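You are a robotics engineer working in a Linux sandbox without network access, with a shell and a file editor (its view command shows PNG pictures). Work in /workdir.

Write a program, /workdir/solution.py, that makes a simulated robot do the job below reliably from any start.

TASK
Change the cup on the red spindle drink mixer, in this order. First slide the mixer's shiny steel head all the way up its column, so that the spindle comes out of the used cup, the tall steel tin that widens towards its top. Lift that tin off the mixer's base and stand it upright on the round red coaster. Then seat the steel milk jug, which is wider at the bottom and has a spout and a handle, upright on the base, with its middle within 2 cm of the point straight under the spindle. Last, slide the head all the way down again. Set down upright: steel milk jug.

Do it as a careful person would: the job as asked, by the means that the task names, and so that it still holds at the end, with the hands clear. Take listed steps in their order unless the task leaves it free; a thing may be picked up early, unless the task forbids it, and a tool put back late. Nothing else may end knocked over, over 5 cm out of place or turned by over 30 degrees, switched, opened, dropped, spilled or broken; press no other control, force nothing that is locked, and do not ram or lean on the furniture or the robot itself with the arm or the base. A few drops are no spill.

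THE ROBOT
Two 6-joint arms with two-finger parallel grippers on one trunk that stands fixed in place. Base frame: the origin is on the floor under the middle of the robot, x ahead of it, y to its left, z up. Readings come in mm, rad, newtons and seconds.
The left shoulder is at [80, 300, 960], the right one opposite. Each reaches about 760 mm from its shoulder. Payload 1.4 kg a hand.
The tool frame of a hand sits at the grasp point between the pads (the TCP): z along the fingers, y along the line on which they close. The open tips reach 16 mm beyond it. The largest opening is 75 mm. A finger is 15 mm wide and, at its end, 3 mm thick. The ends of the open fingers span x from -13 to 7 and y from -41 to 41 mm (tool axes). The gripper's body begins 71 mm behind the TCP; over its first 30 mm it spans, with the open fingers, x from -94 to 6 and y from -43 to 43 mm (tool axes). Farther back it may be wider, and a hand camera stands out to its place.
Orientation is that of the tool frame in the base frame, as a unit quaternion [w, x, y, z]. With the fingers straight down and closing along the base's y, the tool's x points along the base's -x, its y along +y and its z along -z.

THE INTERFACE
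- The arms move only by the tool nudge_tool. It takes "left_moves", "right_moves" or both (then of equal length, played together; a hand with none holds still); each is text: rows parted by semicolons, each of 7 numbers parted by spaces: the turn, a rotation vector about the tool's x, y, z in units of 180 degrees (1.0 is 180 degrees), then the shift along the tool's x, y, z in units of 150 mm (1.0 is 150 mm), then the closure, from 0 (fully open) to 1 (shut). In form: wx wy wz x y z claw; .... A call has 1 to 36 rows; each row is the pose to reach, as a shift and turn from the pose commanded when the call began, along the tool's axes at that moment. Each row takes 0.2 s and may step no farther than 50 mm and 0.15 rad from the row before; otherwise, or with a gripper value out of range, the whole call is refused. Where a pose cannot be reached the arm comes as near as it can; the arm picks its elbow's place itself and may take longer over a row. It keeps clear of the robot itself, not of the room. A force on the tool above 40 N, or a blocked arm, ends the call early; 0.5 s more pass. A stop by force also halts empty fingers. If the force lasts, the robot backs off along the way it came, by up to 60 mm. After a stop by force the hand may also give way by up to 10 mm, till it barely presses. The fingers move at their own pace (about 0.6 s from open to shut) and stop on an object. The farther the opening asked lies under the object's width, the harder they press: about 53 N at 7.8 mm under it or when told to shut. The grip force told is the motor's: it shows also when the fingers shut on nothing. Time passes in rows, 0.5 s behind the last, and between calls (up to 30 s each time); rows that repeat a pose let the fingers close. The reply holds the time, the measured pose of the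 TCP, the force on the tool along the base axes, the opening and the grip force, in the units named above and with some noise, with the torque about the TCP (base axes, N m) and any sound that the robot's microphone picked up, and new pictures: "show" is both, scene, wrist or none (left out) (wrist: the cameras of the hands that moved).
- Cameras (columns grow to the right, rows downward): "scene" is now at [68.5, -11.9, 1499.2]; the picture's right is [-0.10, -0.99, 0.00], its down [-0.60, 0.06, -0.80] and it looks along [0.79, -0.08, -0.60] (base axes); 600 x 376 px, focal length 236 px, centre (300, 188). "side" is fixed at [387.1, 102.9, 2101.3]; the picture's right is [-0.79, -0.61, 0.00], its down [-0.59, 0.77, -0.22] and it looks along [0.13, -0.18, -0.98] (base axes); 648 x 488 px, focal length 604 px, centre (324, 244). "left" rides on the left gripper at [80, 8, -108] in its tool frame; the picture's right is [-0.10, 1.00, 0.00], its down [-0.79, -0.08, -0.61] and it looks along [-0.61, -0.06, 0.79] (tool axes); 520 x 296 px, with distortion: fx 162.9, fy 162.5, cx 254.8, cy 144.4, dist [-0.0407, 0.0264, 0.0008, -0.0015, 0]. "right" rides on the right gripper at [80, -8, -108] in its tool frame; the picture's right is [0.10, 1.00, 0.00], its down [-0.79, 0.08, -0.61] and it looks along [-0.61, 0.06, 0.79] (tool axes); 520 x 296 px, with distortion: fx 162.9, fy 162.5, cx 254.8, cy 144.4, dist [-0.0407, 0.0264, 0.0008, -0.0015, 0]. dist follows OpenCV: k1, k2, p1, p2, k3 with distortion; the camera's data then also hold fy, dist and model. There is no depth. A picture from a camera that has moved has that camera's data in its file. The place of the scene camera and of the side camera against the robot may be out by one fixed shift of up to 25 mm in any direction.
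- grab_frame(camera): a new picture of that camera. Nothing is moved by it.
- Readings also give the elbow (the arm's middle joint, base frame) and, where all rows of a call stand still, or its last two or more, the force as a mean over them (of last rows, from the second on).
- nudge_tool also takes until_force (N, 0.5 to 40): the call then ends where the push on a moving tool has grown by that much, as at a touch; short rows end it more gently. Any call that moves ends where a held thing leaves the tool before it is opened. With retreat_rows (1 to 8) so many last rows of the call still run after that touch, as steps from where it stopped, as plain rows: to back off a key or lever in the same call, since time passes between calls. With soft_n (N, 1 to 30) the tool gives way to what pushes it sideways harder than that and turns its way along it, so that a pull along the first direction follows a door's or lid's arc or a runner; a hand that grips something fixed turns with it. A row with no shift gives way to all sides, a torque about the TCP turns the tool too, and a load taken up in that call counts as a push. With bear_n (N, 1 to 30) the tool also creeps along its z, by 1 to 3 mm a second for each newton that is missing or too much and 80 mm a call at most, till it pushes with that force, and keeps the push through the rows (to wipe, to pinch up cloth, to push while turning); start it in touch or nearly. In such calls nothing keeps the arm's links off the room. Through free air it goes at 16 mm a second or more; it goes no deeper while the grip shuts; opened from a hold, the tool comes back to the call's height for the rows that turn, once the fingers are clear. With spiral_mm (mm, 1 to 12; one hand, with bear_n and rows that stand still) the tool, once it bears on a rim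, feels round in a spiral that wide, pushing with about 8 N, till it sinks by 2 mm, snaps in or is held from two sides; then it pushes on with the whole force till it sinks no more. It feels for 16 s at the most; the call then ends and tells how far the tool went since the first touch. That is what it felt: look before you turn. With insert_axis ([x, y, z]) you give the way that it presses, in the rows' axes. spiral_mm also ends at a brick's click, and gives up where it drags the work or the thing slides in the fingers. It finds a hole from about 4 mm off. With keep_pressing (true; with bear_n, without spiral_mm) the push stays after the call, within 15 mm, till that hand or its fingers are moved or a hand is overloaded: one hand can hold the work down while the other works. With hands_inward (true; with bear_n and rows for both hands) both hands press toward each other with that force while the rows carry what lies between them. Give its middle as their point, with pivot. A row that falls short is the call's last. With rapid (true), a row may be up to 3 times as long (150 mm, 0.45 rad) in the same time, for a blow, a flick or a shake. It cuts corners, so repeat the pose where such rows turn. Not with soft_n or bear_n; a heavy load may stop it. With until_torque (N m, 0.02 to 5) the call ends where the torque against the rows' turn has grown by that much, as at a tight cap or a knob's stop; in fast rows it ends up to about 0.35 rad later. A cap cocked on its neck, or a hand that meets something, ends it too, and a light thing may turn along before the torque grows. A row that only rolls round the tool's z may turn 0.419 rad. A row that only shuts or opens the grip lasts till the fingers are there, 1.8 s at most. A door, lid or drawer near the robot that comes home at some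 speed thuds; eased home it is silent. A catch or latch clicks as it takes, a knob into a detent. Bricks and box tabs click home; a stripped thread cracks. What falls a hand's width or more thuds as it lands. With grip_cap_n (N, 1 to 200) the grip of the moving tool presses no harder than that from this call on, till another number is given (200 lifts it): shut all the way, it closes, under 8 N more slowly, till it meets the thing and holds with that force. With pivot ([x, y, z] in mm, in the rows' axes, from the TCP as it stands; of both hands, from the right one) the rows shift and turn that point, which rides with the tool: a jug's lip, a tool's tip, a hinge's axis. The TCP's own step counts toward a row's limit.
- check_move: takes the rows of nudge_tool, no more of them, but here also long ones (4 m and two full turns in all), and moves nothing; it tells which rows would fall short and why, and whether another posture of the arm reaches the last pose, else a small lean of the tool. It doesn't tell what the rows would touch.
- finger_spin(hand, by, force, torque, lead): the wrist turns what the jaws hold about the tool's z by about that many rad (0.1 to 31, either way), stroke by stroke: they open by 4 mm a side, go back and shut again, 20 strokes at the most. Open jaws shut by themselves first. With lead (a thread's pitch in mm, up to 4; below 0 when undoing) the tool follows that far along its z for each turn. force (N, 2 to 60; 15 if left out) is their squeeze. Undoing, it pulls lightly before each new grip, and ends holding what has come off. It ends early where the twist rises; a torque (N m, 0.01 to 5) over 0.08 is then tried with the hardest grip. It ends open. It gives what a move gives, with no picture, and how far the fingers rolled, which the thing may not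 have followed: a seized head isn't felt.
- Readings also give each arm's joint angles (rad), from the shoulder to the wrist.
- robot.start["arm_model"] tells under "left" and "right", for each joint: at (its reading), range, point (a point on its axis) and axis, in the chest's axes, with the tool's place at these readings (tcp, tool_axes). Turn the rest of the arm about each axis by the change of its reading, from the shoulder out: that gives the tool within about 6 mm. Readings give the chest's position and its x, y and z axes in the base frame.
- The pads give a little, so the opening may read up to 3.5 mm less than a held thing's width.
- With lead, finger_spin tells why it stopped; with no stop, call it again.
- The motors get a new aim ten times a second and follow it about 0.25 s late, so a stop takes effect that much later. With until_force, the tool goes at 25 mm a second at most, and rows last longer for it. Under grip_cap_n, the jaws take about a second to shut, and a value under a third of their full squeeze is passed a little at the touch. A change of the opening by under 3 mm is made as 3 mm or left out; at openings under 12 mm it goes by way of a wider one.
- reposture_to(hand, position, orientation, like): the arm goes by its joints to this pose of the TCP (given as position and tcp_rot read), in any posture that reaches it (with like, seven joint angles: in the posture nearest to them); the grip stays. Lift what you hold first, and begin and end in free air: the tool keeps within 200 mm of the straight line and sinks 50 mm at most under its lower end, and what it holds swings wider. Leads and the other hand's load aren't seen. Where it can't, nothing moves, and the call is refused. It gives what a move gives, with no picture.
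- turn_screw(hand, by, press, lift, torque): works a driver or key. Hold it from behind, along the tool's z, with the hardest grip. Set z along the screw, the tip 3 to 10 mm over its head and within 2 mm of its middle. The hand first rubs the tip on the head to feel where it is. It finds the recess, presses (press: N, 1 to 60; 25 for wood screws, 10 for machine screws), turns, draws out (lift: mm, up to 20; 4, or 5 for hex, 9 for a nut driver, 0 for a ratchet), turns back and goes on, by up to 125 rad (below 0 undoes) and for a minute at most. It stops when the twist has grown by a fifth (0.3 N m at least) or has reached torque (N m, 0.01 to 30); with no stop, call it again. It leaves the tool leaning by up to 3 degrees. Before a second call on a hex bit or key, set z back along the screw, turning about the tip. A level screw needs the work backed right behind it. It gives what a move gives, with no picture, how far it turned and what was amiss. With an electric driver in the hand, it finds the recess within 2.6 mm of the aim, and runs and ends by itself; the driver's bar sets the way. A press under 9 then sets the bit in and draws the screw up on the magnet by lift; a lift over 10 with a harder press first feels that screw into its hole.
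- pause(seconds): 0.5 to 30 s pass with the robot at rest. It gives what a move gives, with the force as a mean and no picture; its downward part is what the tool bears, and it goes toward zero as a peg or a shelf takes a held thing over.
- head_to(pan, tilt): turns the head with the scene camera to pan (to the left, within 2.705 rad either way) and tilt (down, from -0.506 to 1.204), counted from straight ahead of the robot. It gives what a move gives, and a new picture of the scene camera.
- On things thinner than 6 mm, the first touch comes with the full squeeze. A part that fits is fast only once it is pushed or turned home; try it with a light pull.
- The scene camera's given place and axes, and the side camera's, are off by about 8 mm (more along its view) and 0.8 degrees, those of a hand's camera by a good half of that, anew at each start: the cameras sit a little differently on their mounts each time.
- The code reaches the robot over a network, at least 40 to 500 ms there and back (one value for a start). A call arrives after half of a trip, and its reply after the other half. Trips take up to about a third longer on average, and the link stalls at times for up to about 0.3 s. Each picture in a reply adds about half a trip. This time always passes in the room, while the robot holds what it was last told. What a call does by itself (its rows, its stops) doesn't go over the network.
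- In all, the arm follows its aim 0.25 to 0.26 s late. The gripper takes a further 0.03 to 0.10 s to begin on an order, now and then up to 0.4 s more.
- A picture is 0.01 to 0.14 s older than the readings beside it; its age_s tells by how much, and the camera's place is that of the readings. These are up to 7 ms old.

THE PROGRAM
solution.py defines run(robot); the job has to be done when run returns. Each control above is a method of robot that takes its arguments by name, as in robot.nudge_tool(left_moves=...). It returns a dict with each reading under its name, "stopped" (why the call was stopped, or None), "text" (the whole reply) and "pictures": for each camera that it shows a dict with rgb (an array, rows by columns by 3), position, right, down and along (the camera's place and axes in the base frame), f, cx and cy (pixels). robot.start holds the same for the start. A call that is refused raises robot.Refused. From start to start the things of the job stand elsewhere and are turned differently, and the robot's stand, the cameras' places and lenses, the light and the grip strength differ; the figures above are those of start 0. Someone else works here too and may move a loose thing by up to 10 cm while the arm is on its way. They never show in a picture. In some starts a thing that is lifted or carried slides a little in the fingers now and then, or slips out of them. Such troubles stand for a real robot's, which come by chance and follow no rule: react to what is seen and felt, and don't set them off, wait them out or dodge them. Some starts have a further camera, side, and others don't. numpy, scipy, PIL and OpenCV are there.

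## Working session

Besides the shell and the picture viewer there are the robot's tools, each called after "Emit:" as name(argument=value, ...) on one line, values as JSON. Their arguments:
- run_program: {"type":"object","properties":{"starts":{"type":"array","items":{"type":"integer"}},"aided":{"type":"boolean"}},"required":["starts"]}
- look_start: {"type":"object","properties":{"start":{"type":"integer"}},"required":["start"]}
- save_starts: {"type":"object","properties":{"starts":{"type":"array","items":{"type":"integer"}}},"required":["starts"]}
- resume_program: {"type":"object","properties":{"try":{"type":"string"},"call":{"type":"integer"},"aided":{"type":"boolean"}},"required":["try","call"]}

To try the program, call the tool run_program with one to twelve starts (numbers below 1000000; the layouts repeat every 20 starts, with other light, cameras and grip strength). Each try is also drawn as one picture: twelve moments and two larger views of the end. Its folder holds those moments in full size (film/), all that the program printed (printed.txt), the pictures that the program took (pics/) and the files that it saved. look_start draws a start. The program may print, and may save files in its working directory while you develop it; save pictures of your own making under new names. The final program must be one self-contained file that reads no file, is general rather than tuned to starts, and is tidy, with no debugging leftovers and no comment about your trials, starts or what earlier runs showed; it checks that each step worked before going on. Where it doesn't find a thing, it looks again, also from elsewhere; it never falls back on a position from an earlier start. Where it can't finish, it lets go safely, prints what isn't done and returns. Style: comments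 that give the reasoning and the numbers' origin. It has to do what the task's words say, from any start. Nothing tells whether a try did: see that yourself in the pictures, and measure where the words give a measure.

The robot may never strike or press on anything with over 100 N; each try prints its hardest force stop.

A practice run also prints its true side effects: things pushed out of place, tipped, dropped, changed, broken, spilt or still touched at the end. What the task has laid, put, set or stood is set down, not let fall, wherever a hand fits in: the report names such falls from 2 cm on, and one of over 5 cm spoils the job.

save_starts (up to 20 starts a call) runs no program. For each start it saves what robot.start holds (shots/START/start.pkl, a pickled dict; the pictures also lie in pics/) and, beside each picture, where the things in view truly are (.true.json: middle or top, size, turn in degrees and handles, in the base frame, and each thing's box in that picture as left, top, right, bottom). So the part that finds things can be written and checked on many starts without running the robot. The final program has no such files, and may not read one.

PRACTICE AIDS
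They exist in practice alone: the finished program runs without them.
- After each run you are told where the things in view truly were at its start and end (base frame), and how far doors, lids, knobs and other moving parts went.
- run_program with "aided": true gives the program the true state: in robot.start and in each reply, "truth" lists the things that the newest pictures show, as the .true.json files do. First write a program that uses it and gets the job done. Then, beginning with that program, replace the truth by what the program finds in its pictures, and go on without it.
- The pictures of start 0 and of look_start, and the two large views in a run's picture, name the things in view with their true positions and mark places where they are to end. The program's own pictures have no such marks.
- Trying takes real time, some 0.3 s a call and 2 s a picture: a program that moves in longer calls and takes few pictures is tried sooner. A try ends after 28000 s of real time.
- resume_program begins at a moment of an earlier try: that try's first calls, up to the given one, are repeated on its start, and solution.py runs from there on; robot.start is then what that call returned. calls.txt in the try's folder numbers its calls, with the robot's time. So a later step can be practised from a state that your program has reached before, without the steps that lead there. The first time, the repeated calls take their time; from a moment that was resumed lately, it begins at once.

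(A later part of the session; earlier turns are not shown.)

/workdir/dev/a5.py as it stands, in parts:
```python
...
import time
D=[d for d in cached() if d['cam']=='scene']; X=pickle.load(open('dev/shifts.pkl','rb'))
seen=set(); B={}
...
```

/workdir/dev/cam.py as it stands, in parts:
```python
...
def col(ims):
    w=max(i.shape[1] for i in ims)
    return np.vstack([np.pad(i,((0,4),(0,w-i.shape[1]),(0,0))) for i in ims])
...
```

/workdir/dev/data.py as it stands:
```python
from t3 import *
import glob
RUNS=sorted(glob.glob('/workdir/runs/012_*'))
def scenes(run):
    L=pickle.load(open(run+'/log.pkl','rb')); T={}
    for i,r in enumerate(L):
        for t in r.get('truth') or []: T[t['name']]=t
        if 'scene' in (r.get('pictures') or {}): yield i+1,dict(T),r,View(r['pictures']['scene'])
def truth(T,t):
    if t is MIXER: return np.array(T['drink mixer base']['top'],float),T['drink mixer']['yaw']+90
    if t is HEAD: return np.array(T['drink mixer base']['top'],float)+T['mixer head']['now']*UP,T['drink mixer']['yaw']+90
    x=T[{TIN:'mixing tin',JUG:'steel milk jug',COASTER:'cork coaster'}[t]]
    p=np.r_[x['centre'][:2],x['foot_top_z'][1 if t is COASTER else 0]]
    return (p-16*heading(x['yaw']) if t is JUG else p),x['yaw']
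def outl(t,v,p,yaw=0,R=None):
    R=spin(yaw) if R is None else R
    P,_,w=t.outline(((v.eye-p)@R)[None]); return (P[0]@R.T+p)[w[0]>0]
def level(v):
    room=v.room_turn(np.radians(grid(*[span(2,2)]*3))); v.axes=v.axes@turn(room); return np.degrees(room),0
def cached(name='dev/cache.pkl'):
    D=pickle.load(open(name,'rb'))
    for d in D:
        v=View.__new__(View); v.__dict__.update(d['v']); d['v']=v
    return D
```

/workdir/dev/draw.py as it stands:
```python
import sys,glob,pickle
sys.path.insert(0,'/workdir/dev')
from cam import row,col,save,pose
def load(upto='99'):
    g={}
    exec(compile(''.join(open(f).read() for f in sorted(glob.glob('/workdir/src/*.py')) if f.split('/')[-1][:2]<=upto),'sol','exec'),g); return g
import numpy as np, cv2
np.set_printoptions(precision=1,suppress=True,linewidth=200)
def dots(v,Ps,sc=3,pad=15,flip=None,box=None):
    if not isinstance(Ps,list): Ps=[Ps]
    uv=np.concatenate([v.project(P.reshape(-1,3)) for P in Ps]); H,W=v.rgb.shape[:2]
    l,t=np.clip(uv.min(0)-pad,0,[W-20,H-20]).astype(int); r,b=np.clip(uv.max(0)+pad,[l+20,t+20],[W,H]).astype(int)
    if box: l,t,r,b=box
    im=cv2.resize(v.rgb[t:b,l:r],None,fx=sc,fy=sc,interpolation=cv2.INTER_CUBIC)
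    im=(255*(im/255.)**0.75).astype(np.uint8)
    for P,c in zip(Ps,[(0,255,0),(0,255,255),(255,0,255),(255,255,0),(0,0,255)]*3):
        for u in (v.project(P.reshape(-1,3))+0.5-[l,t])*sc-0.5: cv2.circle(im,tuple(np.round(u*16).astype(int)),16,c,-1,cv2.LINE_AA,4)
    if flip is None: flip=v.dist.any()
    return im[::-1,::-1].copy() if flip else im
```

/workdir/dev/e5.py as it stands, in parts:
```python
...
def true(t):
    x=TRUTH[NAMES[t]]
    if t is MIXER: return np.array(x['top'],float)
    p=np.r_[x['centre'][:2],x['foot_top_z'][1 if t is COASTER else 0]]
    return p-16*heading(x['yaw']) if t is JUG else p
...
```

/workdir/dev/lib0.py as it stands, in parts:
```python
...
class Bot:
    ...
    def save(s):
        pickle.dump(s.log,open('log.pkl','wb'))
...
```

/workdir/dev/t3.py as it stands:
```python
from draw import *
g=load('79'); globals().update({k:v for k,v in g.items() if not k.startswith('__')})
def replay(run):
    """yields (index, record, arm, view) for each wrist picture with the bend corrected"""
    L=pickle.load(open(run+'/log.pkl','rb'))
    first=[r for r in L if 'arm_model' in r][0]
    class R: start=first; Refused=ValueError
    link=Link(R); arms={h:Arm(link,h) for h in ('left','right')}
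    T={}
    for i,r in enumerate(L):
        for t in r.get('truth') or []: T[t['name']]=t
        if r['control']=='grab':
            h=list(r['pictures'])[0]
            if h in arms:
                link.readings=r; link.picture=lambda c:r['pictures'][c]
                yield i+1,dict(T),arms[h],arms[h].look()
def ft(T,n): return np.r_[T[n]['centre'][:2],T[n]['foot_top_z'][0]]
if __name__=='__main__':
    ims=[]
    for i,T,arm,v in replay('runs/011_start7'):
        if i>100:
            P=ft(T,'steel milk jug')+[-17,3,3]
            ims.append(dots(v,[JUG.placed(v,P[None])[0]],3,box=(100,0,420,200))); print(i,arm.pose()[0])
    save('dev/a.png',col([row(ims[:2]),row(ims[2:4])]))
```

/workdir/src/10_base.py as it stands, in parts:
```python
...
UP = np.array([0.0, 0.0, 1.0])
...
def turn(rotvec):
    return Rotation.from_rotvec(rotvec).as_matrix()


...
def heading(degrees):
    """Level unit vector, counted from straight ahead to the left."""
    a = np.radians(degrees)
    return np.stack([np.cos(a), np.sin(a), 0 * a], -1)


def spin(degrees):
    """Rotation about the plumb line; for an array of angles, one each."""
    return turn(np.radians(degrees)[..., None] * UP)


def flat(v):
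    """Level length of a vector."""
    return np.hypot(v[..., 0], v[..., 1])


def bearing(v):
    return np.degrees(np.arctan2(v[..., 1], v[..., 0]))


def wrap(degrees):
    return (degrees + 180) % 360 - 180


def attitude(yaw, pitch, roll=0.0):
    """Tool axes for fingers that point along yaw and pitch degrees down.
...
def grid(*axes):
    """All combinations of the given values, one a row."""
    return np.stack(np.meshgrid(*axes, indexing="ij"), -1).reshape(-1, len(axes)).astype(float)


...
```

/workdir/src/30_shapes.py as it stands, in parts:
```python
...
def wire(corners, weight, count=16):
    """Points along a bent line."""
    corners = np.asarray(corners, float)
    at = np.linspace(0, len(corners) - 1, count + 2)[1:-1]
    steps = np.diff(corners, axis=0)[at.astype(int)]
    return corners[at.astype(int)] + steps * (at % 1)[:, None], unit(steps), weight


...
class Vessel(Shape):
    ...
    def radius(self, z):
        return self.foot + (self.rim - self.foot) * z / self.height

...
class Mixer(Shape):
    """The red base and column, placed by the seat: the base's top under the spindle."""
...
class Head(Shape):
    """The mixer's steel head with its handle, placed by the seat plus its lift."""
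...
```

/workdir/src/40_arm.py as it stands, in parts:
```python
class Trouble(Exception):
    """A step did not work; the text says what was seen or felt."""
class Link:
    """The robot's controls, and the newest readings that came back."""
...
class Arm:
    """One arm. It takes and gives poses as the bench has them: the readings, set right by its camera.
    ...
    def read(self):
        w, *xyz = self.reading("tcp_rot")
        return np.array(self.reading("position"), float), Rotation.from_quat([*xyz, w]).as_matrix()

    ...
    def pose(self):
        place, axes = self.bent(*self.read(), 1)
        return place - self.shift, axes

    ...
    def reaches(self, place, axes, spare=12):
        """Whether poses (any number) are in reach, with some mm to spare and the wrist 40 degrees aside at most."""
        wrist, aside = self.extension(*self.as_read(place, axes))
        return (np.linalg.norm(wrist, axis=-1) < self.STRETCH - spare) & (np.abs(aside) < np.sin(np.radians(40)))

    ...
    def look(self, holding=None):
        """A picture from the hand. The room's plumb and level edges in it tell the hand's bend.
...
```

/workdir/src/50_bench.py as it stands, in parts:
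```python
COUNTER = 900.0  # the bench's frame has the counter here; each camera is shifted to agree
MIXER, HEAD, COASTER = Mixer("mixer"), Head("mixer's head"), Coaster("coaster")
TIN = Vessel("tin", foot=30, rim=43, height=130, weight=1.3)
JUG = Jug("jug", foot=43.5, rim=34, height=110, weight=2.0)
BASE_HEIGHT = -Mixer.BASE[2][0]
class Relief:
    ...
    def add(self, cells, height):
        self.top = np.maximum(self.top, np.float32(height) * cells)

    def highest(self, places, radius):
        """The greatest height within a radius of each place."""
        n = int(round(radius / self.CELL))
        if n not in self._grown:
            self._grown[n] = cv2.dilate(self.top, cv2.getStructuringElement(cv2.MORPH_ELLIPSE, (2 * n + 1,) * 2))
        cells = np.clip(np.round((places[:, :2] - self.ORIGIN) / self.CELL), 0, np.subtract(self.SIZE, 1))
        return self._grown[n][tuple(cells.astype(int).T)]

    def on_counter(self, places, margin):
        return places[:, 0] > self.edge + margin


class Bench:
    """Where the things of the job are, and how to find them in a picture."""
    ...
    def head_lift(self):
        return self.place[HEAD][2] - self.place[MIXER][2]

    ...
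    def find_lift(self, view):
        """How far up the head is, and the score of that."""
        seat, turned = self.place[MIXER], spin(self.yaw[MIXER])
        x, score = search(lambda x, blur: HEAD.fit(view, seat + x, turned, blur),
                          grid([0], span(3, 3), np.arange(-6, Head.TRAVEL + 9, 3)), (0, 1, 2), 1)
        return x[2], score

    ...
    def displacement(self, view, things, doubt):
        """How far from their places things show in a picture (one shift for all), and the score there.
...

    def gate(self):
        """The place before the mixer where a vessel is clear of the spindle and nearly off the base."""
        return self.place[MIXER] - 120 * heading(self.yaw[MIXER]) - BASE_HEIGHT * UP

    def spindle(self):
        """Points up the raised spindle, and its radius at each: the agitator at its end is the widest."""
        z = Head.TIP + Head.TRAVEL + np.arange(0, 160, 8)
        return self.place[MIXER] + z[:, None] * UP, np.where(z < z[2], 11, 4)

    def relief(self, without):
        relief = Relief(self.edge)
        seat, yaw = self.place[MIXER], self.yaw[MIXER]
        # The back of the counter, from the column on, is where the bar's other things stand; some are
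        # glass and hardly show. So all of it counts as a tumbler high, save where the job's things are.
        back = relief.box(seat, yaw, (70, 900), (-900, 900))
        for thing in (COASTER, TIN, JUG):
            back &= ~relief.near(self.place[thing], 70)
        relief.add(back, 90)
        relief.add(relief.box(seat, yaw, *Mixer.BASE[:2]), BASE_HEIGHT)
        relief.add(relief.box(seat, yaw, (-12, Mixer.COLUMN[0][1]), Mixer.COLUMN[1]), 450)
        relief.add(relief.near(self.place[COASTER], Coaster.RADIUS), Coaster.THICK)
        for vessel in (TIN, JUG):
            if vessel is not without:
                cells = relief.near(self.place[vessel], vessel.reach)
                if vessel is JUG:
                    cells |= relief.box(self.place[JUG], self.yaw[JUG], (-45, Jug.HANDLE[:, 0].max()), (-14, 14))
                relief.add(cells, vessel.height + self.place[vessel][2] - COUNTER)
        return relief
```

```bash
cd /workdir; cat > dev/b1.py <<'EOF'
from draw import *
g=load('59'); globals().update({k:v for k,v in g.items() if not k.startswith('__')})
L=pickle.load(open('runs/013_start36/log.pkl','rb'))
first=[r for r in L if 'arm_model' in r][0]
class R: start=first; Refused=ValueError
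link=Link(R); arms={h:Arm(link,h) for h in ('left','right')}
ims=[]; last=None
for i,r in enumerate(L):
    if r['control']=='grab':
        h=list(r['pictures'])[0]; link.readings=r; link.picture=lambda c:r['pictures'][c]; v=arms[h].look(); print(i,h,np.degrees(arms[h].bend))
        if h=='left': last=v
        elif i>8:
            p,A=arms['right'].pose()
            box=np.vstack([wire([(-13,y,16),(7,y,16),(7,y,-71),(7,y,-101),(-94,y,-101),(-94,y,-71),(-13,y,16)],0,70)[0] for y in (-14,14)])
            body=np.vstack([wire([(x,-43,z),(x,43,z)],0,10)[0] for x in (-94,6) for z in (-71,-101)])
            ims.append(dots(last,[p+box@A.T,p+body@A.T],4,pad=25))
save('dev/a.png',col(ims))
EOF
python3 dev/b1.py
```

```text
2 left [-1.4 -0.6  1.4]
5 right [1.  1.2 1.7]
8 left [-1.   0.1  1.2]
9 right [-2.   0.9  1.9]
12 left [-0.6  0.2  1.7]
13 right [-2.6 -2.3  1. ]
15 left [-0.2 -0.6  1.3]
16 right [-2.4  1.4  0.8]
```

View /workdir/dev/a.png

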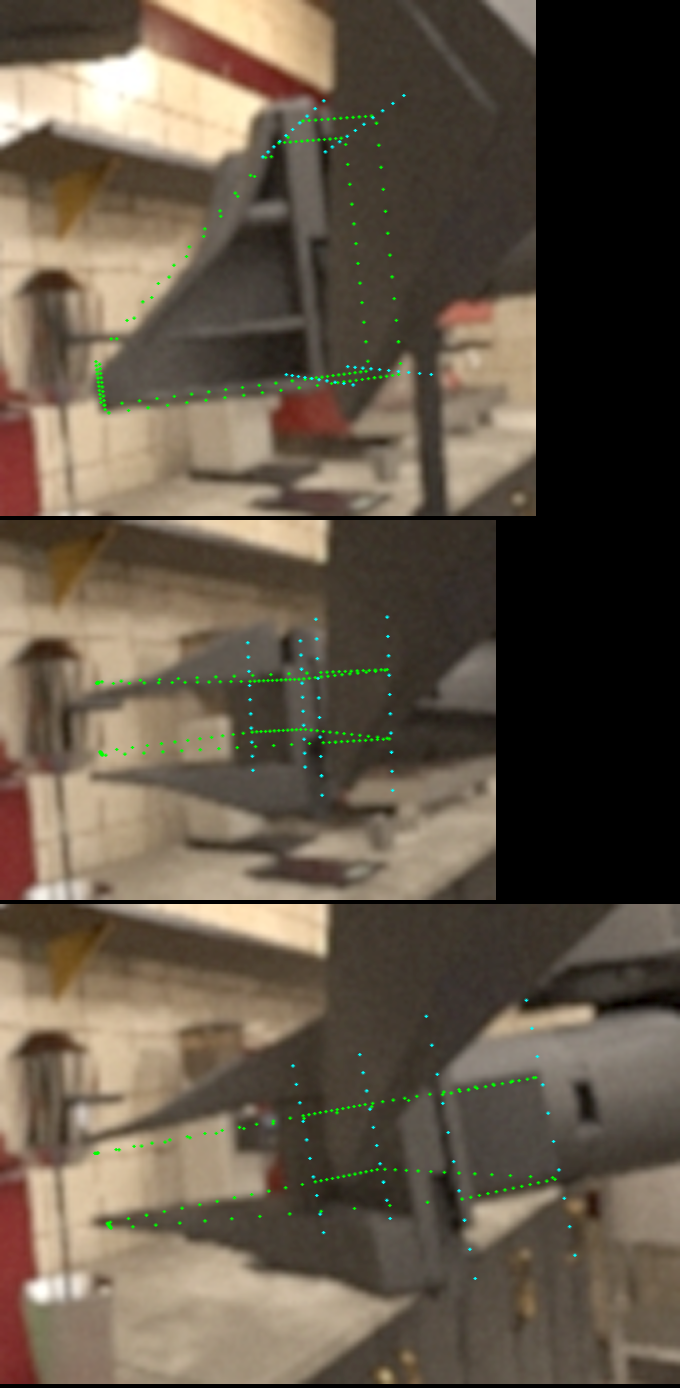

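```bash
cd /workdir; cat > src/60_plan.py <<'EOF'


class Grasp:
    """A pinch on a vessel's rim: both vessels are too wide for the jaws.

    The fingers point along the wall, on its left (side 1) or right (-1),
    one inside and one outside. Offset and axes give the tool against the
    vessel's foot while the hand points straight ahead.
    """

    OPENING = 28.0
    # The hand at that opening, as faces (normal in tool axes with y unsigned, distance): the tips,
    # under side and top, the fingers' slanting backs and sides, and the body's sides.
    FACES = np.array([(0, 0, 1, 16), (1, 0, 0, 7), (-1, 0, 0, 94),
                      (-0.73, 0, 0.68, 20), (0, 0.96, 0.29, 21), (0, 1, 0, 43)])

    def __init__(self, arm, vessel, side, pitch):
        self.arm, self.vessel, self.side, self.pitch = arm, vessel, side, pitch
        # A flat finger can lie along some 38 mm of the round wall; the steeper, the deeper it gets.
        slope = np.tan(np.radians(pitch))
        depth = self.depth = min(38 * slope, 24)
        slant = np.arctan2(vessel.rim - vessel.foot, vessel.height)
        self.axes = turn([-side * slant, 0, 0]) @ attitude(0, pitch)
        tip = np.array([depth / slope / 2, side * (vessel.radius(vessel.height - depth / 2) - 4),
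                        vessel.height - depth])
        self.offset = tip - self.axes @ np.array([5.0, 0.0, 16.0])

    def pose(self, foot, yaw, back=0.0, up=0.0):
        turned = spin(yaw)
        return foot + turned @ (self.offset + np.array([-back, 0, up])), turned @ self.axes

    def parts(self, back=0.0, up=0.0):
        """The hand's low parts as balls against the vessel's foot: its camera, stalk and fingers."""
        balls = [((80, -8 * self.arm.side, -108), 26), ((40, 0, -120), 26), ((-15, 0, -55), 30), ((-5, 0, 0), 15)]
        return [(self.offset + np.array([-back, 0, up]) + self.axes @ c - r * UP, r) for c, r in balls]

    def spindle_gap(self, bench, feet, yaws):
        """How far the open hand is from the raised spindle."""
        place, axes = self.pose(feet, yaws)
        points, radii = bench.spindle()
        inside = (points - place[:, None]) @ axes
        inside[..., 1] = np.abs(inside[..., 1])
        return ((inside @ self.FACES[:, :3].T - self.FACES[:, 3]).max(-1) - radii).min(-1)
EOF
cat > dev/b2.py <<'EOF'
from draw import *
g=load('60'); globals().update({k:v for k,v in g.items() if not k.startswith('__')})
b=Bench(); b.place[MIXER]=np.array([0,0,920.])
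class A: side=-1
for v in (TIN,JUG):
  for pitch in (17,21,25,28,35):
    gr=Grasp(A,v,-1,pitch)
    F=b.place[MIXER]+np.array([(0,0,0),(0,0,20),(-8,0,0),(-8,0,20),(-20,0,20),(30,0,0),(0,30,0),(0,-30,0),(21,-21,0)],float)
    print(v.name,pitch,gr.offset,gr.spindle_gap(b,F,np.zeros(len(F))), gr.spindle_gap(b,F[[5]*4],np.array([-30,-20,20,30.])))
EOF
python3 dev/b2.py; grep -h PLAN runs/012*/printed.txt | awk '{print $2,$3,$4,$5}' | sort | uniq -c
```

```text
tin 17 [  5.2 -39.4 127.8] [  5.    4.8   7.3   7.   10.4  -3.3 -12.   33.9  19.5] [-16.6 -12.7   7.1  12.3]
tin 21 [  5.9 -39.3 125.8] [  3.9   4.1   6.1   6.2   9.5  -4.2 -14.8  32.9  18.5] [-17.6 -13.6   6.2  11.4]
tin 25 [  6.6 -39.2 123.5] [  2.6   3.2   4.7   5.3   8.4  -5.3 -17.9  31.6  17.4] [-18.7 -14.7   5.1  10.3]
tin 28 [  7.2 -39.2 121.7] [  1.6   2.4   3.7   4.5   7.5  -6.1 -20.5  30.7  16.6] [-19.6 -15.5   4.3   9.5]
tin 35 [  6.9 -39.1 119.2] [ -0.2   1.2   1.7   3.1   6.   -7.3 -26.2  29.   15.3] [-20.9 -16.8   3.1   8.2]
jug 17 [  5.2 -29.7 107.8] [ -0.3 -10.2   6.6  -3.3   7.1 -25.   -1.5  10.5  -3.9] [-23.3 -25.  -16.1 -11. ]
jug 21 [  5.9 -29.7 105.8] [ -4.5 -13.2   2.7  -6.    4.7 -27.9  -5.6   8.5  -5.8] [-28.4 -30.2 -17.9 -12.8]
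jug 25 [  6.6 -29.8 103.5] [ -9.1 -16.3  -1.7  -9.2   1.9 -29.9 -10.1   6.3  -7.7] [-33.6 -35.5 -19.7 -14.7]
jug 28 [  7.2 -29.8 101.7] [-12.9 -17.5  -5.3 -11.8  -0.5 -31.3 -13.7   4.7  -9.2] [-37.8 -38.8 -21.1 -16.1]
jug 35 [  6.9 -29.9  99.2] [-21.3 -21.6 -13.5 -17.6  -5.9 -31.5 -21.8   1.7 -10.6] [-45.3 -41.7 -21.3 -16.6]
      1 jug right -1 17
      8 jug right -1 25
      2 tin left 1 17
      4 tin left 1 25
      5 tin left 1 35
      1 tin right -1 17
     11 tin right -1 25
      1 tin right 1 17
```

```bash
cd /workdir; cat > dev/b3.py <<'EOF'
from data import *
D=cached(); X=pickle.load(open('dev/shifts.pkl','rb'))
last={}
for d in D:
    v=d['v']; T=d['T']; k=(d['run'],d['i'])
    if d['cam']!='right' or d['held']: continue
    b=Bench(); b.place[MIXER]=truth(T,MIXER)[0]; b.place[HEAD]=truth(T,HEAD)[0]
    p,A=d['tcp']; rel=p-b.place[MIXER]
    if abs(rel[1])>70: continue
    if abs(A[2,1])>0.9 and rel[0]<-150 and d['run'] in last:
        v.eye=v.eye-last[d['run']]
        s,sc=b.displacement(v,[MIXER],(7,7,7)); s2,sc2=b.displacement(v,[HEAD],(7,7,7)); s3,sc3=b.displacement(v,[HEAD,MIXER],(7,7,7))
        print(*k,'   bar',rel[2].round(),'M',s,'%.2f'%sc,'H',s2,'%.2f'%sc2,'HM',s3,'%.2f'%sc3,'lift err %.1f %.2f'%tuple(np.subtract(b.find_lift(v),(b.head_lift(),0))))
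    elif abs(A[2,1])<0.3 and rel[0]<-110 and rel[2]>160:
        s,sc=b.displacement(v,[MIXER],(16,16,14)); last[d['run']]=s
        print(*k,'face',s,'%.2f'%sc,'vs ref',s-X[k] if k in X else '')
EOF
python3 dev/b3.py 2>&1 | head -70
```

```text
20 9 face [-22.9   1.1   1.8] 0.30 vs ref [-2.1  0.3 -0.4]
20 11    bar 300.0 M [ 1.7 -2.   0.8] 0.19 H [ 5.7 -1.   3.1] 0.35 HM [ 6.7 -1.4  2.7] 0.51 lift err 3.0 0.24
20 25    bar 422.0 M [ 0.7 -2.8  0.6] 0.17 H [ 6.8 -2.  -0.1] 0.37 HM [ 6.3 -1.8 -0.2] 0.49 lift err -0.4 0.26
20 27 face [ 1.1 -1.   2.3] 0.24 vs ref [19.3  0.5  0.3]
20 31 face [-18.5   1.7   2.8] 0.27 vs ref [1.2 0.7 0.1]
20 57 face [-10.5   2.   -3.5] 0.28 vs ref [ 9.5  1.2 -6.5]
21 9 face [11.9 -9.4 -1. ] 0.28 vs ref 
21 11    bar 296.0 M [-0.6  2.2 -1.6] 0.18 H [0.8 2.4 0. ] 0.38 HM [-0.6  2.9 -0.1] 0.54 lift err 0.0 0.38
21 25    bar 427.0 M [11.2  1.   5.5] 0.18 H [0.7 1.3 7.5] 0.37 HM [-0.7  1.9  7.5] 0.49 lift err 7.6 0.37
21 27 face [12.2 -7.4 -1. ] 0.25 vs ref [0.2 0.1 0.3]
21 31 face [ 6.5 -4.8 -5.4] 0.34 vs ref [ 1.7  0.2 -1.2]
21 62 face [ 23.5   3.4 -13.3] 0.28 vs ref [17.   8.1 -9.3]
21 105 face [10.4 -7.8 -1.5] 0.53 vs ref 
21 142 face [ 3.2 -8.6 -2.2] 0.26 vs ref 
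21 146 face [  4.7 -10.9  -2.8] 0.30 vs ref [-10.3  -1.4   0.2]
21 148    bar 417.0 M [ 1.6  3.7 -1.3] 0.16 H [6.5 4.4 0.8] 0.38 HM [7.9 3.9 0.9] 0.51 lift err 0.8 0.25
21 163    bar 302.0 M [ 2.8  3.3 -0.7] 0.22 H [6.5 3.3 0.3] 0.35 HM [ 4.9  3.4 -0.3] 0.55 lift err 0.0 0.27
21 165 face [ 6.9 -8.2 -0.5] 0.27 vs ref [-5.1 -0.9 -0. ]
22 9 face [-6.7  3.7  1.5] 0.34 vs ref [ 3.1  0.2 -1. ]
22 11    bar 297.0 M [  0.3 -11.4   2.6] 0.21 H [  1.6 -11.7   4.5] 0.35 HM [ -0.5 -10.9   4.3] 0.55 lift err 10.5 0.15
22 25    bar 422.0 M [-1.8 -9.3  0.3] 0.17 H [  2.2 -11.2   2.3] 0.37 HM [  1.7 -11.    2.2] 0.50 lift err -4.9 0.13
22 27 face [-3.3 -2.2  2.8] 0.28 vs ref [ 3.   0.1 -0.2]
22 33 face [-5.4  1.1  3.5] 0.28 vs ref [ 0.1 -0.4  0.2]
22 71 face [-12.3  -6.2   1.6] 0.47 vs ref 
22 107 face [ 5.1 -1.8  2.4] 0.22 vs ref 
22 111 face [-11.9   0.6   2.6] 0.32 vs ref 
22 115    bar 426.0 M [-3.8 -8.3  2.8] 0.15 H [ 6.7 -9.   2.5] 0.39 HM [ 6.4 -8.9  2.5] 0.51 lift err 2.5 0.19
22 130    bar 304.0 M [ 4.5 -7.4 -1.7] 0.22 H [ 6.1 -8.   1. ] 0.37 HM [ 3.8 -7.2 -0.1] 0.56 lift err 0.5 0.30
22 132 face [ 2.5 -5.4  5.6] 0.26 vs ref 
23 9 face [ 5.9 -0.5 -4.9] 0.27 vs ref 
23 11    bar 292.0 M [1.9 3.6 0.7] 0.18 H [9.9 2.6 0.2] 0.38 HM [8.9 3.  0.1] 0.57 lift err 0.0 0.19
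23 26    bar 423.0 M [3.3 3.2 4.3] 0.14 H [8.9 2.9 1.3] 0.33 HM [10.5  2.8  0.9] 0.47 lift err 1.1 0.18
23 28 face [ 5.6 -2.9 -2.9] 0.31 vs ref [-7.2 -0.1  0.1]
23 32 face [12.3  3.4 -4.1] 0.36 vs ref [ 2.6  0.4 -1.6]
23 106 face [ 7.  -1.5 -1.9] 0.47 vs ref 
23 142 face [10.4 -0.6 -5.5] 0.29 vs ref 
23 146 face [13.6  0.8 -2.4] 0.32 vs ref 
23 148    bar 412.0 M [-2.   2.7 -3.8] 0.18 H [ 2.5  2.3 -2.4] 0.38 HM [ 2.2  2.3 -2.4] 0.54 lift err -2.7 0.36
23 161    bar 303.0 M [ 0.5  0.4 -5.3] 0.20 H [ 0.5  0.9 -3. ] 0.35 HM [ 0.3  0.9 -3.5] 0.54 lift err -3.0 0.35
23 163 face [ 3.5  0.6 -2.4] 0.31 vs ref 
24 9 face [5.5 8.5 0. ] 0.23 vs ref 
24 11    bar 297.0 M [-11.9  -3.1   0.7] 0.19 H [-10.8  -2.6   4.2] 0.38 HM [-13.4  -1.8   3.9] 0.55 lift err 11.5 0.25
24 26    bar 426.0 M [-7.5 -3.8  0.3] 0.17 H [-11.7  -1.9   5.6] 0.36 HM [-11.7  -1.9   5.6] 0.51 lift err 5.6 0.27
24 28 face [-15.8   7.2   0.5] 0.28 vs ref 
24 32 face [-12.2   9.2   0.1] 0.30 vs ref [ 1.3  0.4 -0.2]
25 9 face [-10.2  -8.3   6.5] 0.27 vs ref [-4.7  0.2  0.3]
25 11    bar 297.0 M [ 2.1  2.5 -6.6] 0.20 H [ 1.9  2.  -5.9] 0.34 HM [ 1.4  2.1 -6. ] 0.53 lift err -6.0 0.33
25 26    bar 423.0 M [-5.4  1.6 -2.7] 0.14 H [ 0.9  1.3 -8. ] 0.30 HM [ 0.9  1.3 -8. ] 0.45 lift err -7.9 0.30
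25 28 face [-11.4  -7.7   3.6] 0.30 vs ref [-1.4 -0.2 -0.2]
25 32 face [-4.7 -8.1  4.3] 0.31 vs ref [2.6 0.1 0. ]
25 104 face [-17.8  -9.6   2.7] 0.45 vs ref 
25 144 face [-14.7  -9.5   1.6] 0.23 vs ref 
25 148 face [-14.5  -8.    5.1] 0.32 vs ref 
25 150    bar 416.0 M [-1.6  1.  -0.9] 0.18 H [ 6.1  0.9 -4. ] 0.33 HM [ 7.1  0.5 -4.4] 0.48 lift err -4.2 0.22
25 164    bar 305.0 M [ 0.3  1.5 -5.6] 0.21 H [ 6.3  0.8 -4. ] 0.32 HM [ 4.7  1.4 -4.2] 0.51 lift err -4.0 0.22
25 166 face [-16.9  -6.1   1.1] 0.31 vs ref 
26 9 face [-8.8  1.8 -2.2] 0.29 vs ref [-7.6 -0.2 -1. ]
26 11    bar 292.0 M [ 3.  -2.4  3. ] 0.18 H [ 9.4 -2.4  3.5] 0.35 HM [ 9.4 -2.4  3.5] 0.52 lift err 0.5 0.14
26 26    bar 423.0 M [ 5.9 -4.2  2. ] 0.16 H [ 9.4 -3.3  1.4] 0.33 HM [ 9.1 -3.3  1.4] 0.47 lift err 5.1 0.15
26 28 face [-0.2 -0.5  2.3] 0.25 vs ref [-2.4  0.2  0.8]
26 32 face [ 1.5  0.3 -0.2] 0.32 vs ref [ 1.8 -0.2 -0.2]
26 58 face [ 11.3  -2.7 -10.1] 0.21 vs ref [12.3 -2.  -8.1]
26 137 face [-5.4 -1.7 -0.2] 0.45 vs ref 
26 170 face [-5.  -2.7 -0.5] 0.23 vs ref 
26 174 face [-7.3 -2.2  0.3] 0.32 vs ref 
26 176    bar 416.0 M [ 1.3 -0.4 -2.4] 0.16 H [ 9.3 -0.4 -0.7] 0.36 HM [10.3 -0.7 -0.6] 0.49 lift err -0.5 0.16
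26 190    bar 306.0 M [4.2 0.4 0.1] 0.21 H [7.4 1.4 1.8] 0.32 HM [7.7 1.3 1.3] 0.49 lift err 2.0 0.19
26 192 face [-2.7 -2.5 -4.2] 0.25 vs ref 
28 9 face [0.1 1.5 3.4] 0.28 vs ref [-0.4  0.3 -0.4]
28 11    bar 302.0 M [ 2.2 -4.8 -2.5] 0.19 H [ 2.8 -4.2 -1.1] 0.33 HM [ 1.7 -4.4 -1.2] 0.52 lift err -1.0 0.32
```

```bash
cd /workdir; cat > src/60_plan.py <<'EOF'


class Grasp:
    """A pinch on a vessel's rim: both vessels are too wide for the jaws.

    The fingers point along the wall, on its left (side 1) or right (-1),
    one inside and one outside. Offset and axes give the tool against the
    vessel's foot while the hand points straight ahead.
    """

    OPENING = 28.0
    # The hand at that opening, as faces (normal in tool axes with y unsigned, distance): the tips,
    # under side and top, the fingers' slanting backs and sides, and the body's sides.
    FACES = np.array([(0, 0, 1, 16), (1, 0, 0, 7), (-1, 0, 0, 94),
                      (-0.73, 0, 0.68, 20), (0, 0.96, 0.29, 21), (0, 1, 0, 43)])

    def __init__(self, arm, vessel, side, pitch):
        self.arm, self.vessel, self.side, self.pitch = arm, vessel, side, pitch
        # A flat finger can lie along some 38 mm of the round wall; the steeper, the deeper it gets.
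        slope = np.tan(np.radians(pitch))
        depth = self.depth = min(38 * slope, 24)
        slant = np.arctan2(vessel.rim - vessel.foot, vessel.height)
        self.axes = turn([-side * slant, 0, 0]) @ attitude(0, pitch)
        tip = np.array([depth / slope / 2, side * (vessel.radius(vessel.height - depth / 2) - 4),
                        vessel.height - depth])
        self.offset = tip - self.axes @ np.array([5.0, 0.0, 16.0])
        self.handle = None

    def pose(self, foot, yaw, back=0.0, up=0.0):
        turned = spin(yaw)
        return foot + turned @ (self.offset + np.array([-back, 0, up])), turned @ self.axes

    def foot(self):
        """Where the vessel's foot is by the hand's pose, and the hand's yaw."""
        place, axes = self.arm.pose()
        turned = axes @ self.axes.T
        return place - turned @ self.offset, bearing(turned[:, 0])

    def handle_cost(self, handle):
        """For the jug's handle at an angle from the hand's yaw: the fingers must miss it and the spout."""
        apart = np.abs(wrap(handle - 90 * self.side))
        cost = np.where((apart >= 50) & (apart <= 120), 2 * np.abs(apart - 85), np.inf)
        return cost if self.vessel is JUG else np.zeros_like(cost)

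    def usual_hang(self, handle):
        """How the vessel gives in the pinch: a shift (mm), a lean aside and ahead, and its yaw (degrees).

        The jug's wall narrows upwards, so the pads squeeze its foot forward and its handle round to them.
        """
        return np.array([4, 0, -6, 0, -8, handle + 12 * self.side] if self.vessel is JUG else [0] * 6, float)

    def hanging(self, hangs):
        """For each hang: the foot's shift and the vessel's axes."""
        pinch = np.array([0, self.side * self.vessel.rim, self.vessel.height - 8])
        lean = turn(np.radians(hangs[:, 3:] * (1, 1, 0)))
        return pinch + hangs[:, :3] - lean @ pinch, lean @ spin(hangs[:, 5])

    def holding(self, hang):
        """This grasp as it is with the vessel hanging so; its height then goes by the foot's low edge."""
        (shift,), (axes,) = self.hanging(hang[None])
        held = copy.copy(self)
        held.offset = self.offset - shift + self.vessel.foot * flat(axes[:, 2]) * UP
        held.handle = hang[5] if self.vessel is JUG else None
        return held

    def parts(self, back=0.0, up=0.0):
        """The hand's low parts as balls against the vessel's foot: its camera, stalk and fingers."""
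        balls = [((80, -8 * self.arm.side, -108), 26), ((40, 0, -120), 26), ((-15, 0, -55), 30), ((-5, 0, 0), 15)]
        return [(self.offset + np.array([-back, 0, up]) + self.axes @ c - r * UP, r) for c, r in balls]

    def spindle_cost(self, bench, feet, yaws):
        """Grows as the open hand nears the raised spindle. The faces overstate the fingers by up to 8 mm."""
        place, axes = self.pose(feet, yaws)
        points, radii = bench.overhead()
        near = flat(place - points[0]) < 200
        local = (points - place[near, None]) @ axes[near]
        local[..., 1] = np.abs(local[..., 1])
        gap = np.full(len(feet), np.inf)
        gap[near] = ((local @ self.FACES[:, :3].T - self.FACES[:, 3]).max(-1) - radii).min(-1)
        return np.where(gap > -8, np.maximum(2 - gap, 0), np.inf)


class Ways:
    """Where a grasp can take its vessel: a lattice of places on the counter and yaws of the hand.

    The vessel is carried low, so that it stays upright if it slips: each
    state has the least lift that clears what stands there, and lift costs.
    """

    STEP = 15
    YAWS = np.arange(-60, 61, 10)
    MARGIN = 18  # the arm's lag, and the doubt in where things stand
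    HOVER = 20

    def __init__(self, grasp, bench, spare):
        vessel, relief, seat = grasp.vessel, bench.relief(without=grasp.vessel), bench.place[MIXER]
        xs, ys = (np.arange(low + (at - low) % self.STEP, high, self.STEP)
                  for low, high, at in ((380, 790, seat[0]), (-450, 460, seat[1])))
        self.shape = len(xs), len(ys), len(self.YAWS)
        states = grid(xs, ys, self.YAWS)
        self.feet, self.yaws = states * (1, 1, 0) + COUNTER * UP, states[:, 2]
        turned = spin(self.yaws)

        def needed(parts):
            tops = [relief.highest(self.feet + turned @ low, r + self.MARGIN) for low, r in parts]
            return np.max([np.where(top > 0, top - low[2], -np.inf) for top, (low, _) in zip(tops, parts)], 0)

        body = [(z * UP, max(vessel.radius(z), vessel.radius(z + 45))) for z in (0, 45, 90)]
        if grasp.handle is not None:
            body.append((63 * heading(grasp.handle) + 30 * UP, 12))
        hand, body = needed(grasp.parts()), needed(body)
        self.lift = np.maximum(np.maximum(hand, body), 0) + self.HOVER
        lifted = self.feet + self.lift[:, None] * UP
        # 10 mm more leave room for the command, which leads by the load.
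        self.open = grasp.arm.reaches(*grasp.pose(lifted + 10 * UP, self.yaws), spare)
        under = flat(self.feet - seat) < vessel.reach + 2 * self.MARGIN
        self.open &= ~under | (self.lift <= BASE_HEIGHT + self.HOVER)
        cost = self.lift / self.HOVER + grasp.spindle_cost(bench, lifted, self.yaws)
        cost += relief.highest(self.feet, vessel.reach + 2 * self.MARGIN) > self.lift
        cost += 20 * ~relief.on_counter(self.feet, 20)
        self.open &= np.isfinite(cost)

        self.awkward = 0.1 * (self.yaws - bearing(self.feet - grasp.arm.shoulder)) ** 2
        self.hand_fits = self.open & (np.maximum(hand, needed(grasp.parts(60, 30))) < -5)
        self.may_stand = self.hand_fits & (body < 0) & relief.on_counter(self.feet, vessel.foot + 15)

        index = np.arange(len(states)).reshape(self.shape)
        padded = np.pad(np.where(self.open.reshape(self.shape), index, -1), 1, constant_values=-1)
        starts, ends, costs = [], [], []
        for step in grid(*[(-1, 0, 1)] * 3).astype(int):
            end = padded[tuple(slice(1 + s, 1 + s + n) for s, n in zip(step, self.shape))].ravel()
            start = np.flatnonzero(self.open & (end >= 0) & step.any())
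            starts.append(start)
            ends.append(end[start])
            costs.append(np.linalg.norm(step * (self.STEP, self.STEP, 10)) * (cost[start] + cost[end[start]]) / 2)
        self.graph = coo_matrix((np.concatenate(costs), (np.concatenate(starts), np.concatenate(ends))),
                                shape=(len(states),) * 2).tocsr()

    def ends(self, place):
        """The states at a place in which the hand can come and go."""
        states = np.argmin(flat(self.feet - place)) + np.arange(len(self.YAWS))
        return states[self.hand_fits[states]]

    def nearest(self, place, yaw):
        """The open state next to a pose, or None if that is over two steps away."""
        off = np.where(self.open, np.hypot(flat(self.feet - place), self.yaws - yaw), np.inf)
        return np.argmin(off) if off.min() < 2 * self.STEP else None

    def costs(self, starts):
        return dijkstra(self.graph, indices=starts, min_only=True)

    def path(self, start, end):
        """From one (foot, yaw) to over another. Each state is as high as its neighbours need."""
        first, last = self.nearest(*start), self.nearest(*end)
        if first is None or last is None:
            raise Trouble("an end of the way is out of reach")
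        states, before = [last], dijkstra(self.graph, indices=first, return_predecessors=True)[1]
        while states[0] != first:
            if before[states[0]] < 0:
                raise Trouble("the way is barred")
            states.insert(0, before[states[0]])
        lifts = [self.lift[states[max(k - 1, 0):k + 2]].max() for k in range(len(states))]
        way = [start] + [(self.feet[s], self.yaws[s]) for s in states[1:-1]] + [end]
        return [(foot * (1, 1, 0) + (COUNTER + lift) * UP, yaw)
                for (foot, yaw), lift in zip(way, lifts * 2)]


def grasps_of(arm, vessel):
    """The grasps to try, each with what it costs (in mm of way): shallow ones hold less well."""
    return [(Grasp(arm, vessel, side, pitch), cost + 60 * (side != arm.side))
            for pitch, cost in ((35, 0), (25, 60), (20, 900), (17, 3000)) for side in (1, -1)]


def plan_transfer(arms, bench, vessel, goal):
    """The best next carry as (grasp, yaw, stop, yaw at the end); stop is None if it ends at the goal.

    Where no arm can do it in one, the vessel is stood at a stop and taken anew.
    """
    spare = 12
    choices = [(grasp, extra, Ways(grasp, bench, spare)) for arm in arms for grasp, extra in grasps_of(arm, vessel)]
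    # What the rest costs from each place, for each direction of the handle.
    handles, onward = np.arange(0, 360, 10), np.inf
    for grasp, extra, ways in choices:
        loaded = grasp.holding(grasp.usual_hang(0))
        loaded.handle = None
        loaded = Ways(loaded, bench, spare)
        ends = loaded.ends(bench.place[goal])
        if len(ends):
            cost = np.where(ways.may_stand, loaded.costs(ends) + extra + ways.awkward, np.inf)
            cost = cost.reshape(-1, len(Ways.YAWS), 1) + grasp.handle_cost(handles - Ways.YAWS[:, None])
            onward = np.minimum(onward, cost.min(1))
    options = []
    for grasp, extra, ways in choices:
        for start in ways.ends(bench.place[vessel]):
            yaw = ways.yaws[start]
            handle = wrap(bench.yaw[vessel] - yaw)
            first = extra + ways.awkward[start] + grasp.handle_cost(handle)
            first += 100 * grasp.spindle_cost(bench, bench.place[vessel][None], np.array([yaw]))[0]
            if not np.isfinite(first):
                continue
            hang = grasp.usual_hang(handle)
            own = Ways(grasp.holding(hang), bench, spare) if vessel is JUG else ways
            cost = first + own.costs([start]) + own.awkward
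            options += [(cost[end], grasp, yaw, None, own.yaws[end]) for end in own.ends(bench.place[goal])]
            if np.ndim(onward):
                turned = np.round((hang[5] + own.yaws) / 10).astype(int) % len(handles)
                rest = onward[np.arange(len(cost)) // len(Ways.YAWS), turned]
                cost = np.where(own.may_stand, cost + rest + 1500, np.inf)
                end = np.argmin(cost)
                options.append((cost[end], grasp, yaw, own.feet[end], own.yaws[end]))
    best = min(options, key=lambda option: option[0], default=(np.inf,))
    if not np.isfinite(best[0]):
        raise Trouble(f"no arm has a clear way for the {vessel.name}")
    return best[1:]
EOF
python3 - <<'EOF'
import re
p='/workdir/src/50_bench.py'; s=open(p).read()
a=s.index('    def gate(self):'); b=s.index('    def relief(self, without):')
s=s[:a]+'''    def overhead(self):
        """Points up the raised spindle and head, and the radius at each: agitator, shaft, handle."""
        z = Head.TIP + np.arange(0, 250, 10)
        radii = np.select([z < Head.TIP + 20, z < Head.PROFILE[0][1]], [11, 4], 6 - Head.BAR[0])
        return self.place[MIXER] + (z[:, None] + Head.TRAVEL) * UP, radii

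'''+s[b:]
s=s.replace('''        back = relief.box(seat, yaw, (70, 900), (-900, 900))
''','''        back = relief.box(seat, yaw, (70, 900), (-900, 900))
        back &= ~relief.box(seat, yaw, (0, Mixer.COLUMN[0][0]), Mixer.BASE[1])
''')
s=s.replace('relief.add(relief.box(seat, yaw, (-12, Mixer.COLUMN[0][1]), Mixer.COLUMN[1]), 450)','relief.add(relief.box(seat, yaw, *Mixer.COLUMN[:2]), 600)')
open(p,'w').write(s)
EOF
cat > dev/t2.py <<'EOF'
from draw import *
import json,time
g=load('60'); globals().update({k:v for k,v in g.items() if not k.startswith('__')})
for n in map(int,sys.argv[1:]) if sys.argv[1:] else range(20):
    S=pickle.load(open(f'shots/{n}/start.pkl','rb'))
    T={}
    for f in glob.glob(f'shots/{n}/pics/*.true.json'):
        J=json.load(open(f)); J=J if isinstance(J,list) else J.get('things',J)
        for t in J: T[t['name']]=t
    class R: start=S
    link=Link(R); arms=Arm(link,'left'),Arm(link,'right')
    b=Bench(); ft=lambda n:np.r_[T[n]['centre'][:2],T[n]['foot_top_z'][0]]
    b.place={MIXER:ft('mixing tin'),TIN:ft('mixing tin'),JUG:ft('steel milk jug')-[16,0,0],COASTER:ft('cork coaster')+[0,0,5]}; b.edge=b.place[MIXER][0]-200
    out=f"{n} M{b.place[MIXER][:2]} J{b.place[JUG][:2]} C{b.place[COASTER][:2]}"
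    for v,goal in ((TIN,COASTER),(JUG,MIXER)):
        for k in range(3):
            t=time.time()
            try: gr,yaw,pl,y2=plan_transfer(arms,b,v,goal)
            except Trouble as e: out+=f' | {e}'; b.place[v]=b.place[goal]; break
            hang=gr.usual_hang(b.yaw[v]-yaw); w=Ways(gr.holding(hang),b,6)
            end=pl if pl is not None else b.place[goal]
            P=np.array([p for p,_ in w.path((b.place[v],yaw),(end,y2))])
            out+=f" | {v.name} {gr.arm.name[0]}{gr.side:+d} p{gr.pitch} {yaw:.0f}>{y2:.0f} {'' if pl is None else pl[:2]} n{len(P)} h{P[:,2].max()-900:.0f} {time.time()-t:.0f}s"
            b.place[v]=end; b.yaw[v]=hang[5]+y2
            if pl is None: break
    print(out,flush=True)
EOF
timeout 570 python3 dev/t2.py
```

```text
0 M[ 670. -140.] J[518.  72.] C[617. 191.] | tin r-1 p25 10>30 [595.  -5.] n11 h40 5s | tin l-1 p25 -20>-10  n15 h60 4s | jug r-1 p25 40>10  n16 h40 13s
1 M[ 670. -190.] J[515.  51.] C[673. 238.] | tin r-1 p25 10>20 [ 550. -100.] n9 h40 5s | tin l+1 p25 -20>-10  n24 h130 5s | jug r-1 p25 30>0  n18 h40 14s
2 M[ 620. -190.] J[535.  13.] C[493. 143.] | tin r-1 p25 10>40  n28 h130 5s | jug r-1 p25 30>0  n16 h40 13s
3 M[ 670. -240.] J[578.  44.] C[535. 252.] | tin r-1 p25 10>20 [ 535. -120.] n11 h40 5s | tin l+1 p25 -40>-10  n26 h130 5s | jug r-1 p25 30>0  n21 h40 15s
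4 M[ 670. -190.] J[515.  86.] C[549. 314.] | tin r-1 p25 10>20 [550. -85.] n10 h40 5s | tin l+1 p25 -30>0  n28 h58 5s | jug r-1 p25 30>0  n20 h40 14s
5 M[ 670. -190.] J[587. 101.] C[541. 278.] | tin r-1 p25 10>30 [520. -10.] n15 h40 4s | tin l+1 p35 -30>0  n20 h130 5s | jug r-1 p25 30>0  n21 h40 14s
6 M[ 670. -190.] J[548.  10.] C[558. 318.] | tin r-1 p25 10>40 [520. 155.] n30 h130 4s | tin l+1 p35 -20>0  n12 h25 5s | jug r-1 p25 30>0  n15 h40 15s
7 M[ 670. -190.] J[599.  88.] C[596. 265.] | tin r-1 p25 10>30 [520. -10.] n15 h40 5s | tin l+1 p35 -30>-10  n19 h130 5s | jug r-1 p25 30>0  n21 h40 13s
8 M[ 670. -140.] J[604.  46.] C[625. 294.] | tin r-1 p25 10>40 [520. 145.] n24 h85 4s | tin l+1 p35 -20>0  n11 h25 5s | jug r-1 p25 30>0  n14 h40 12s
9 M[ 670. -240.] J[561. -35.] C[664. 266.] | tin r-1 p25 10>40 [535. 120.] n30 h130 4s | tin l+1 p35 -20>0  n11 h25 4s | jug r-1 p25 30>0  n16 h40 12s
10 M[ 670. -290.] J[ 585. -137.] C[578. 238.] | tin r-1 p25 0>30 [550.  10.] n29 h130 4s | tin l+1 p35 -30>-10  n16 h25 4s | jug r-1 p25 20>-10  n12 h40 9s
11 M[ 720. -240.] J[554. -65.] C[708. 167.] | tin r-1 p20 0>20 [600.  90.] n24 h130 3s | tin l+1 p25 -20>0  n8 h25 3s | jug r-1 p25 30>0  n14 h40 10s
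12 M[ 620. -190.] J[531. -28.] C[472. 216.] | tin r-1 p25 10>40  n35 h130 4s | jug r-1 p25 30>0  n13 h40 11s
13 M[ 670. -290.] J[625. -43.] C[535. 203.] | tin r-1 p25 0>40 [535. 100.] n29 h40 3s | tin l+1 p35 -20>-10  n8 h25 3s | jug r-1 p25 20>-10  n18 h40 9s
14 M[ 720. -190.] J[568.  67.] C[607. 223.] | tin r-1 p20 0>20 [570. -70.] n11 h40 3s | tin l+1 p25 -30>-10  n21 h130 4s | jug r-1 p25 30>0  n19 h40 10s
15 M[ 670. -190.] J[599.  71.] C[550. 237.] | tin r-1 p25 10>30 [520. -55.] n12 h40 3s | tin l+1 p35 -40>-10  n20 h130 4s | jug r-1 p25 30>0  n19 h40 9s
16 M[ 720. -240.] J[603.  11.] C[588. 240.] | tin r-1 p20 0>40 [570. 135.] n28 h130 3s | tin l+1 p35 -20>-10  n8 h25 3s | jug r-1 p25 30>0  n19 h40 10s
17 M[ 620. -190.] J[585. -30.] C[518. 156.] | tin r-1 p25 10>40  n28 h40 3s | jug r-1 p25 30>0  n13 h40 10s
18 M[ 720. -240.] J[608. -14.] C[681. 168.] | tin r-1 p20 0>40 [585. 120.] n28 h130 3s | tin l+1 p25 -20>-10  n7 h25 3s | jug r-1 p25 30>0  n17 h40 10s
19 M[ 670. -190.] J[606.  95.] C[522. 323.] | tin r-1 p25 10>30 [520. -10.] n15 h40 4s | tin l+1 p35 -30>0  n23 h40 4s | jug r-1 p20 30>0  n20 h40 13s
```

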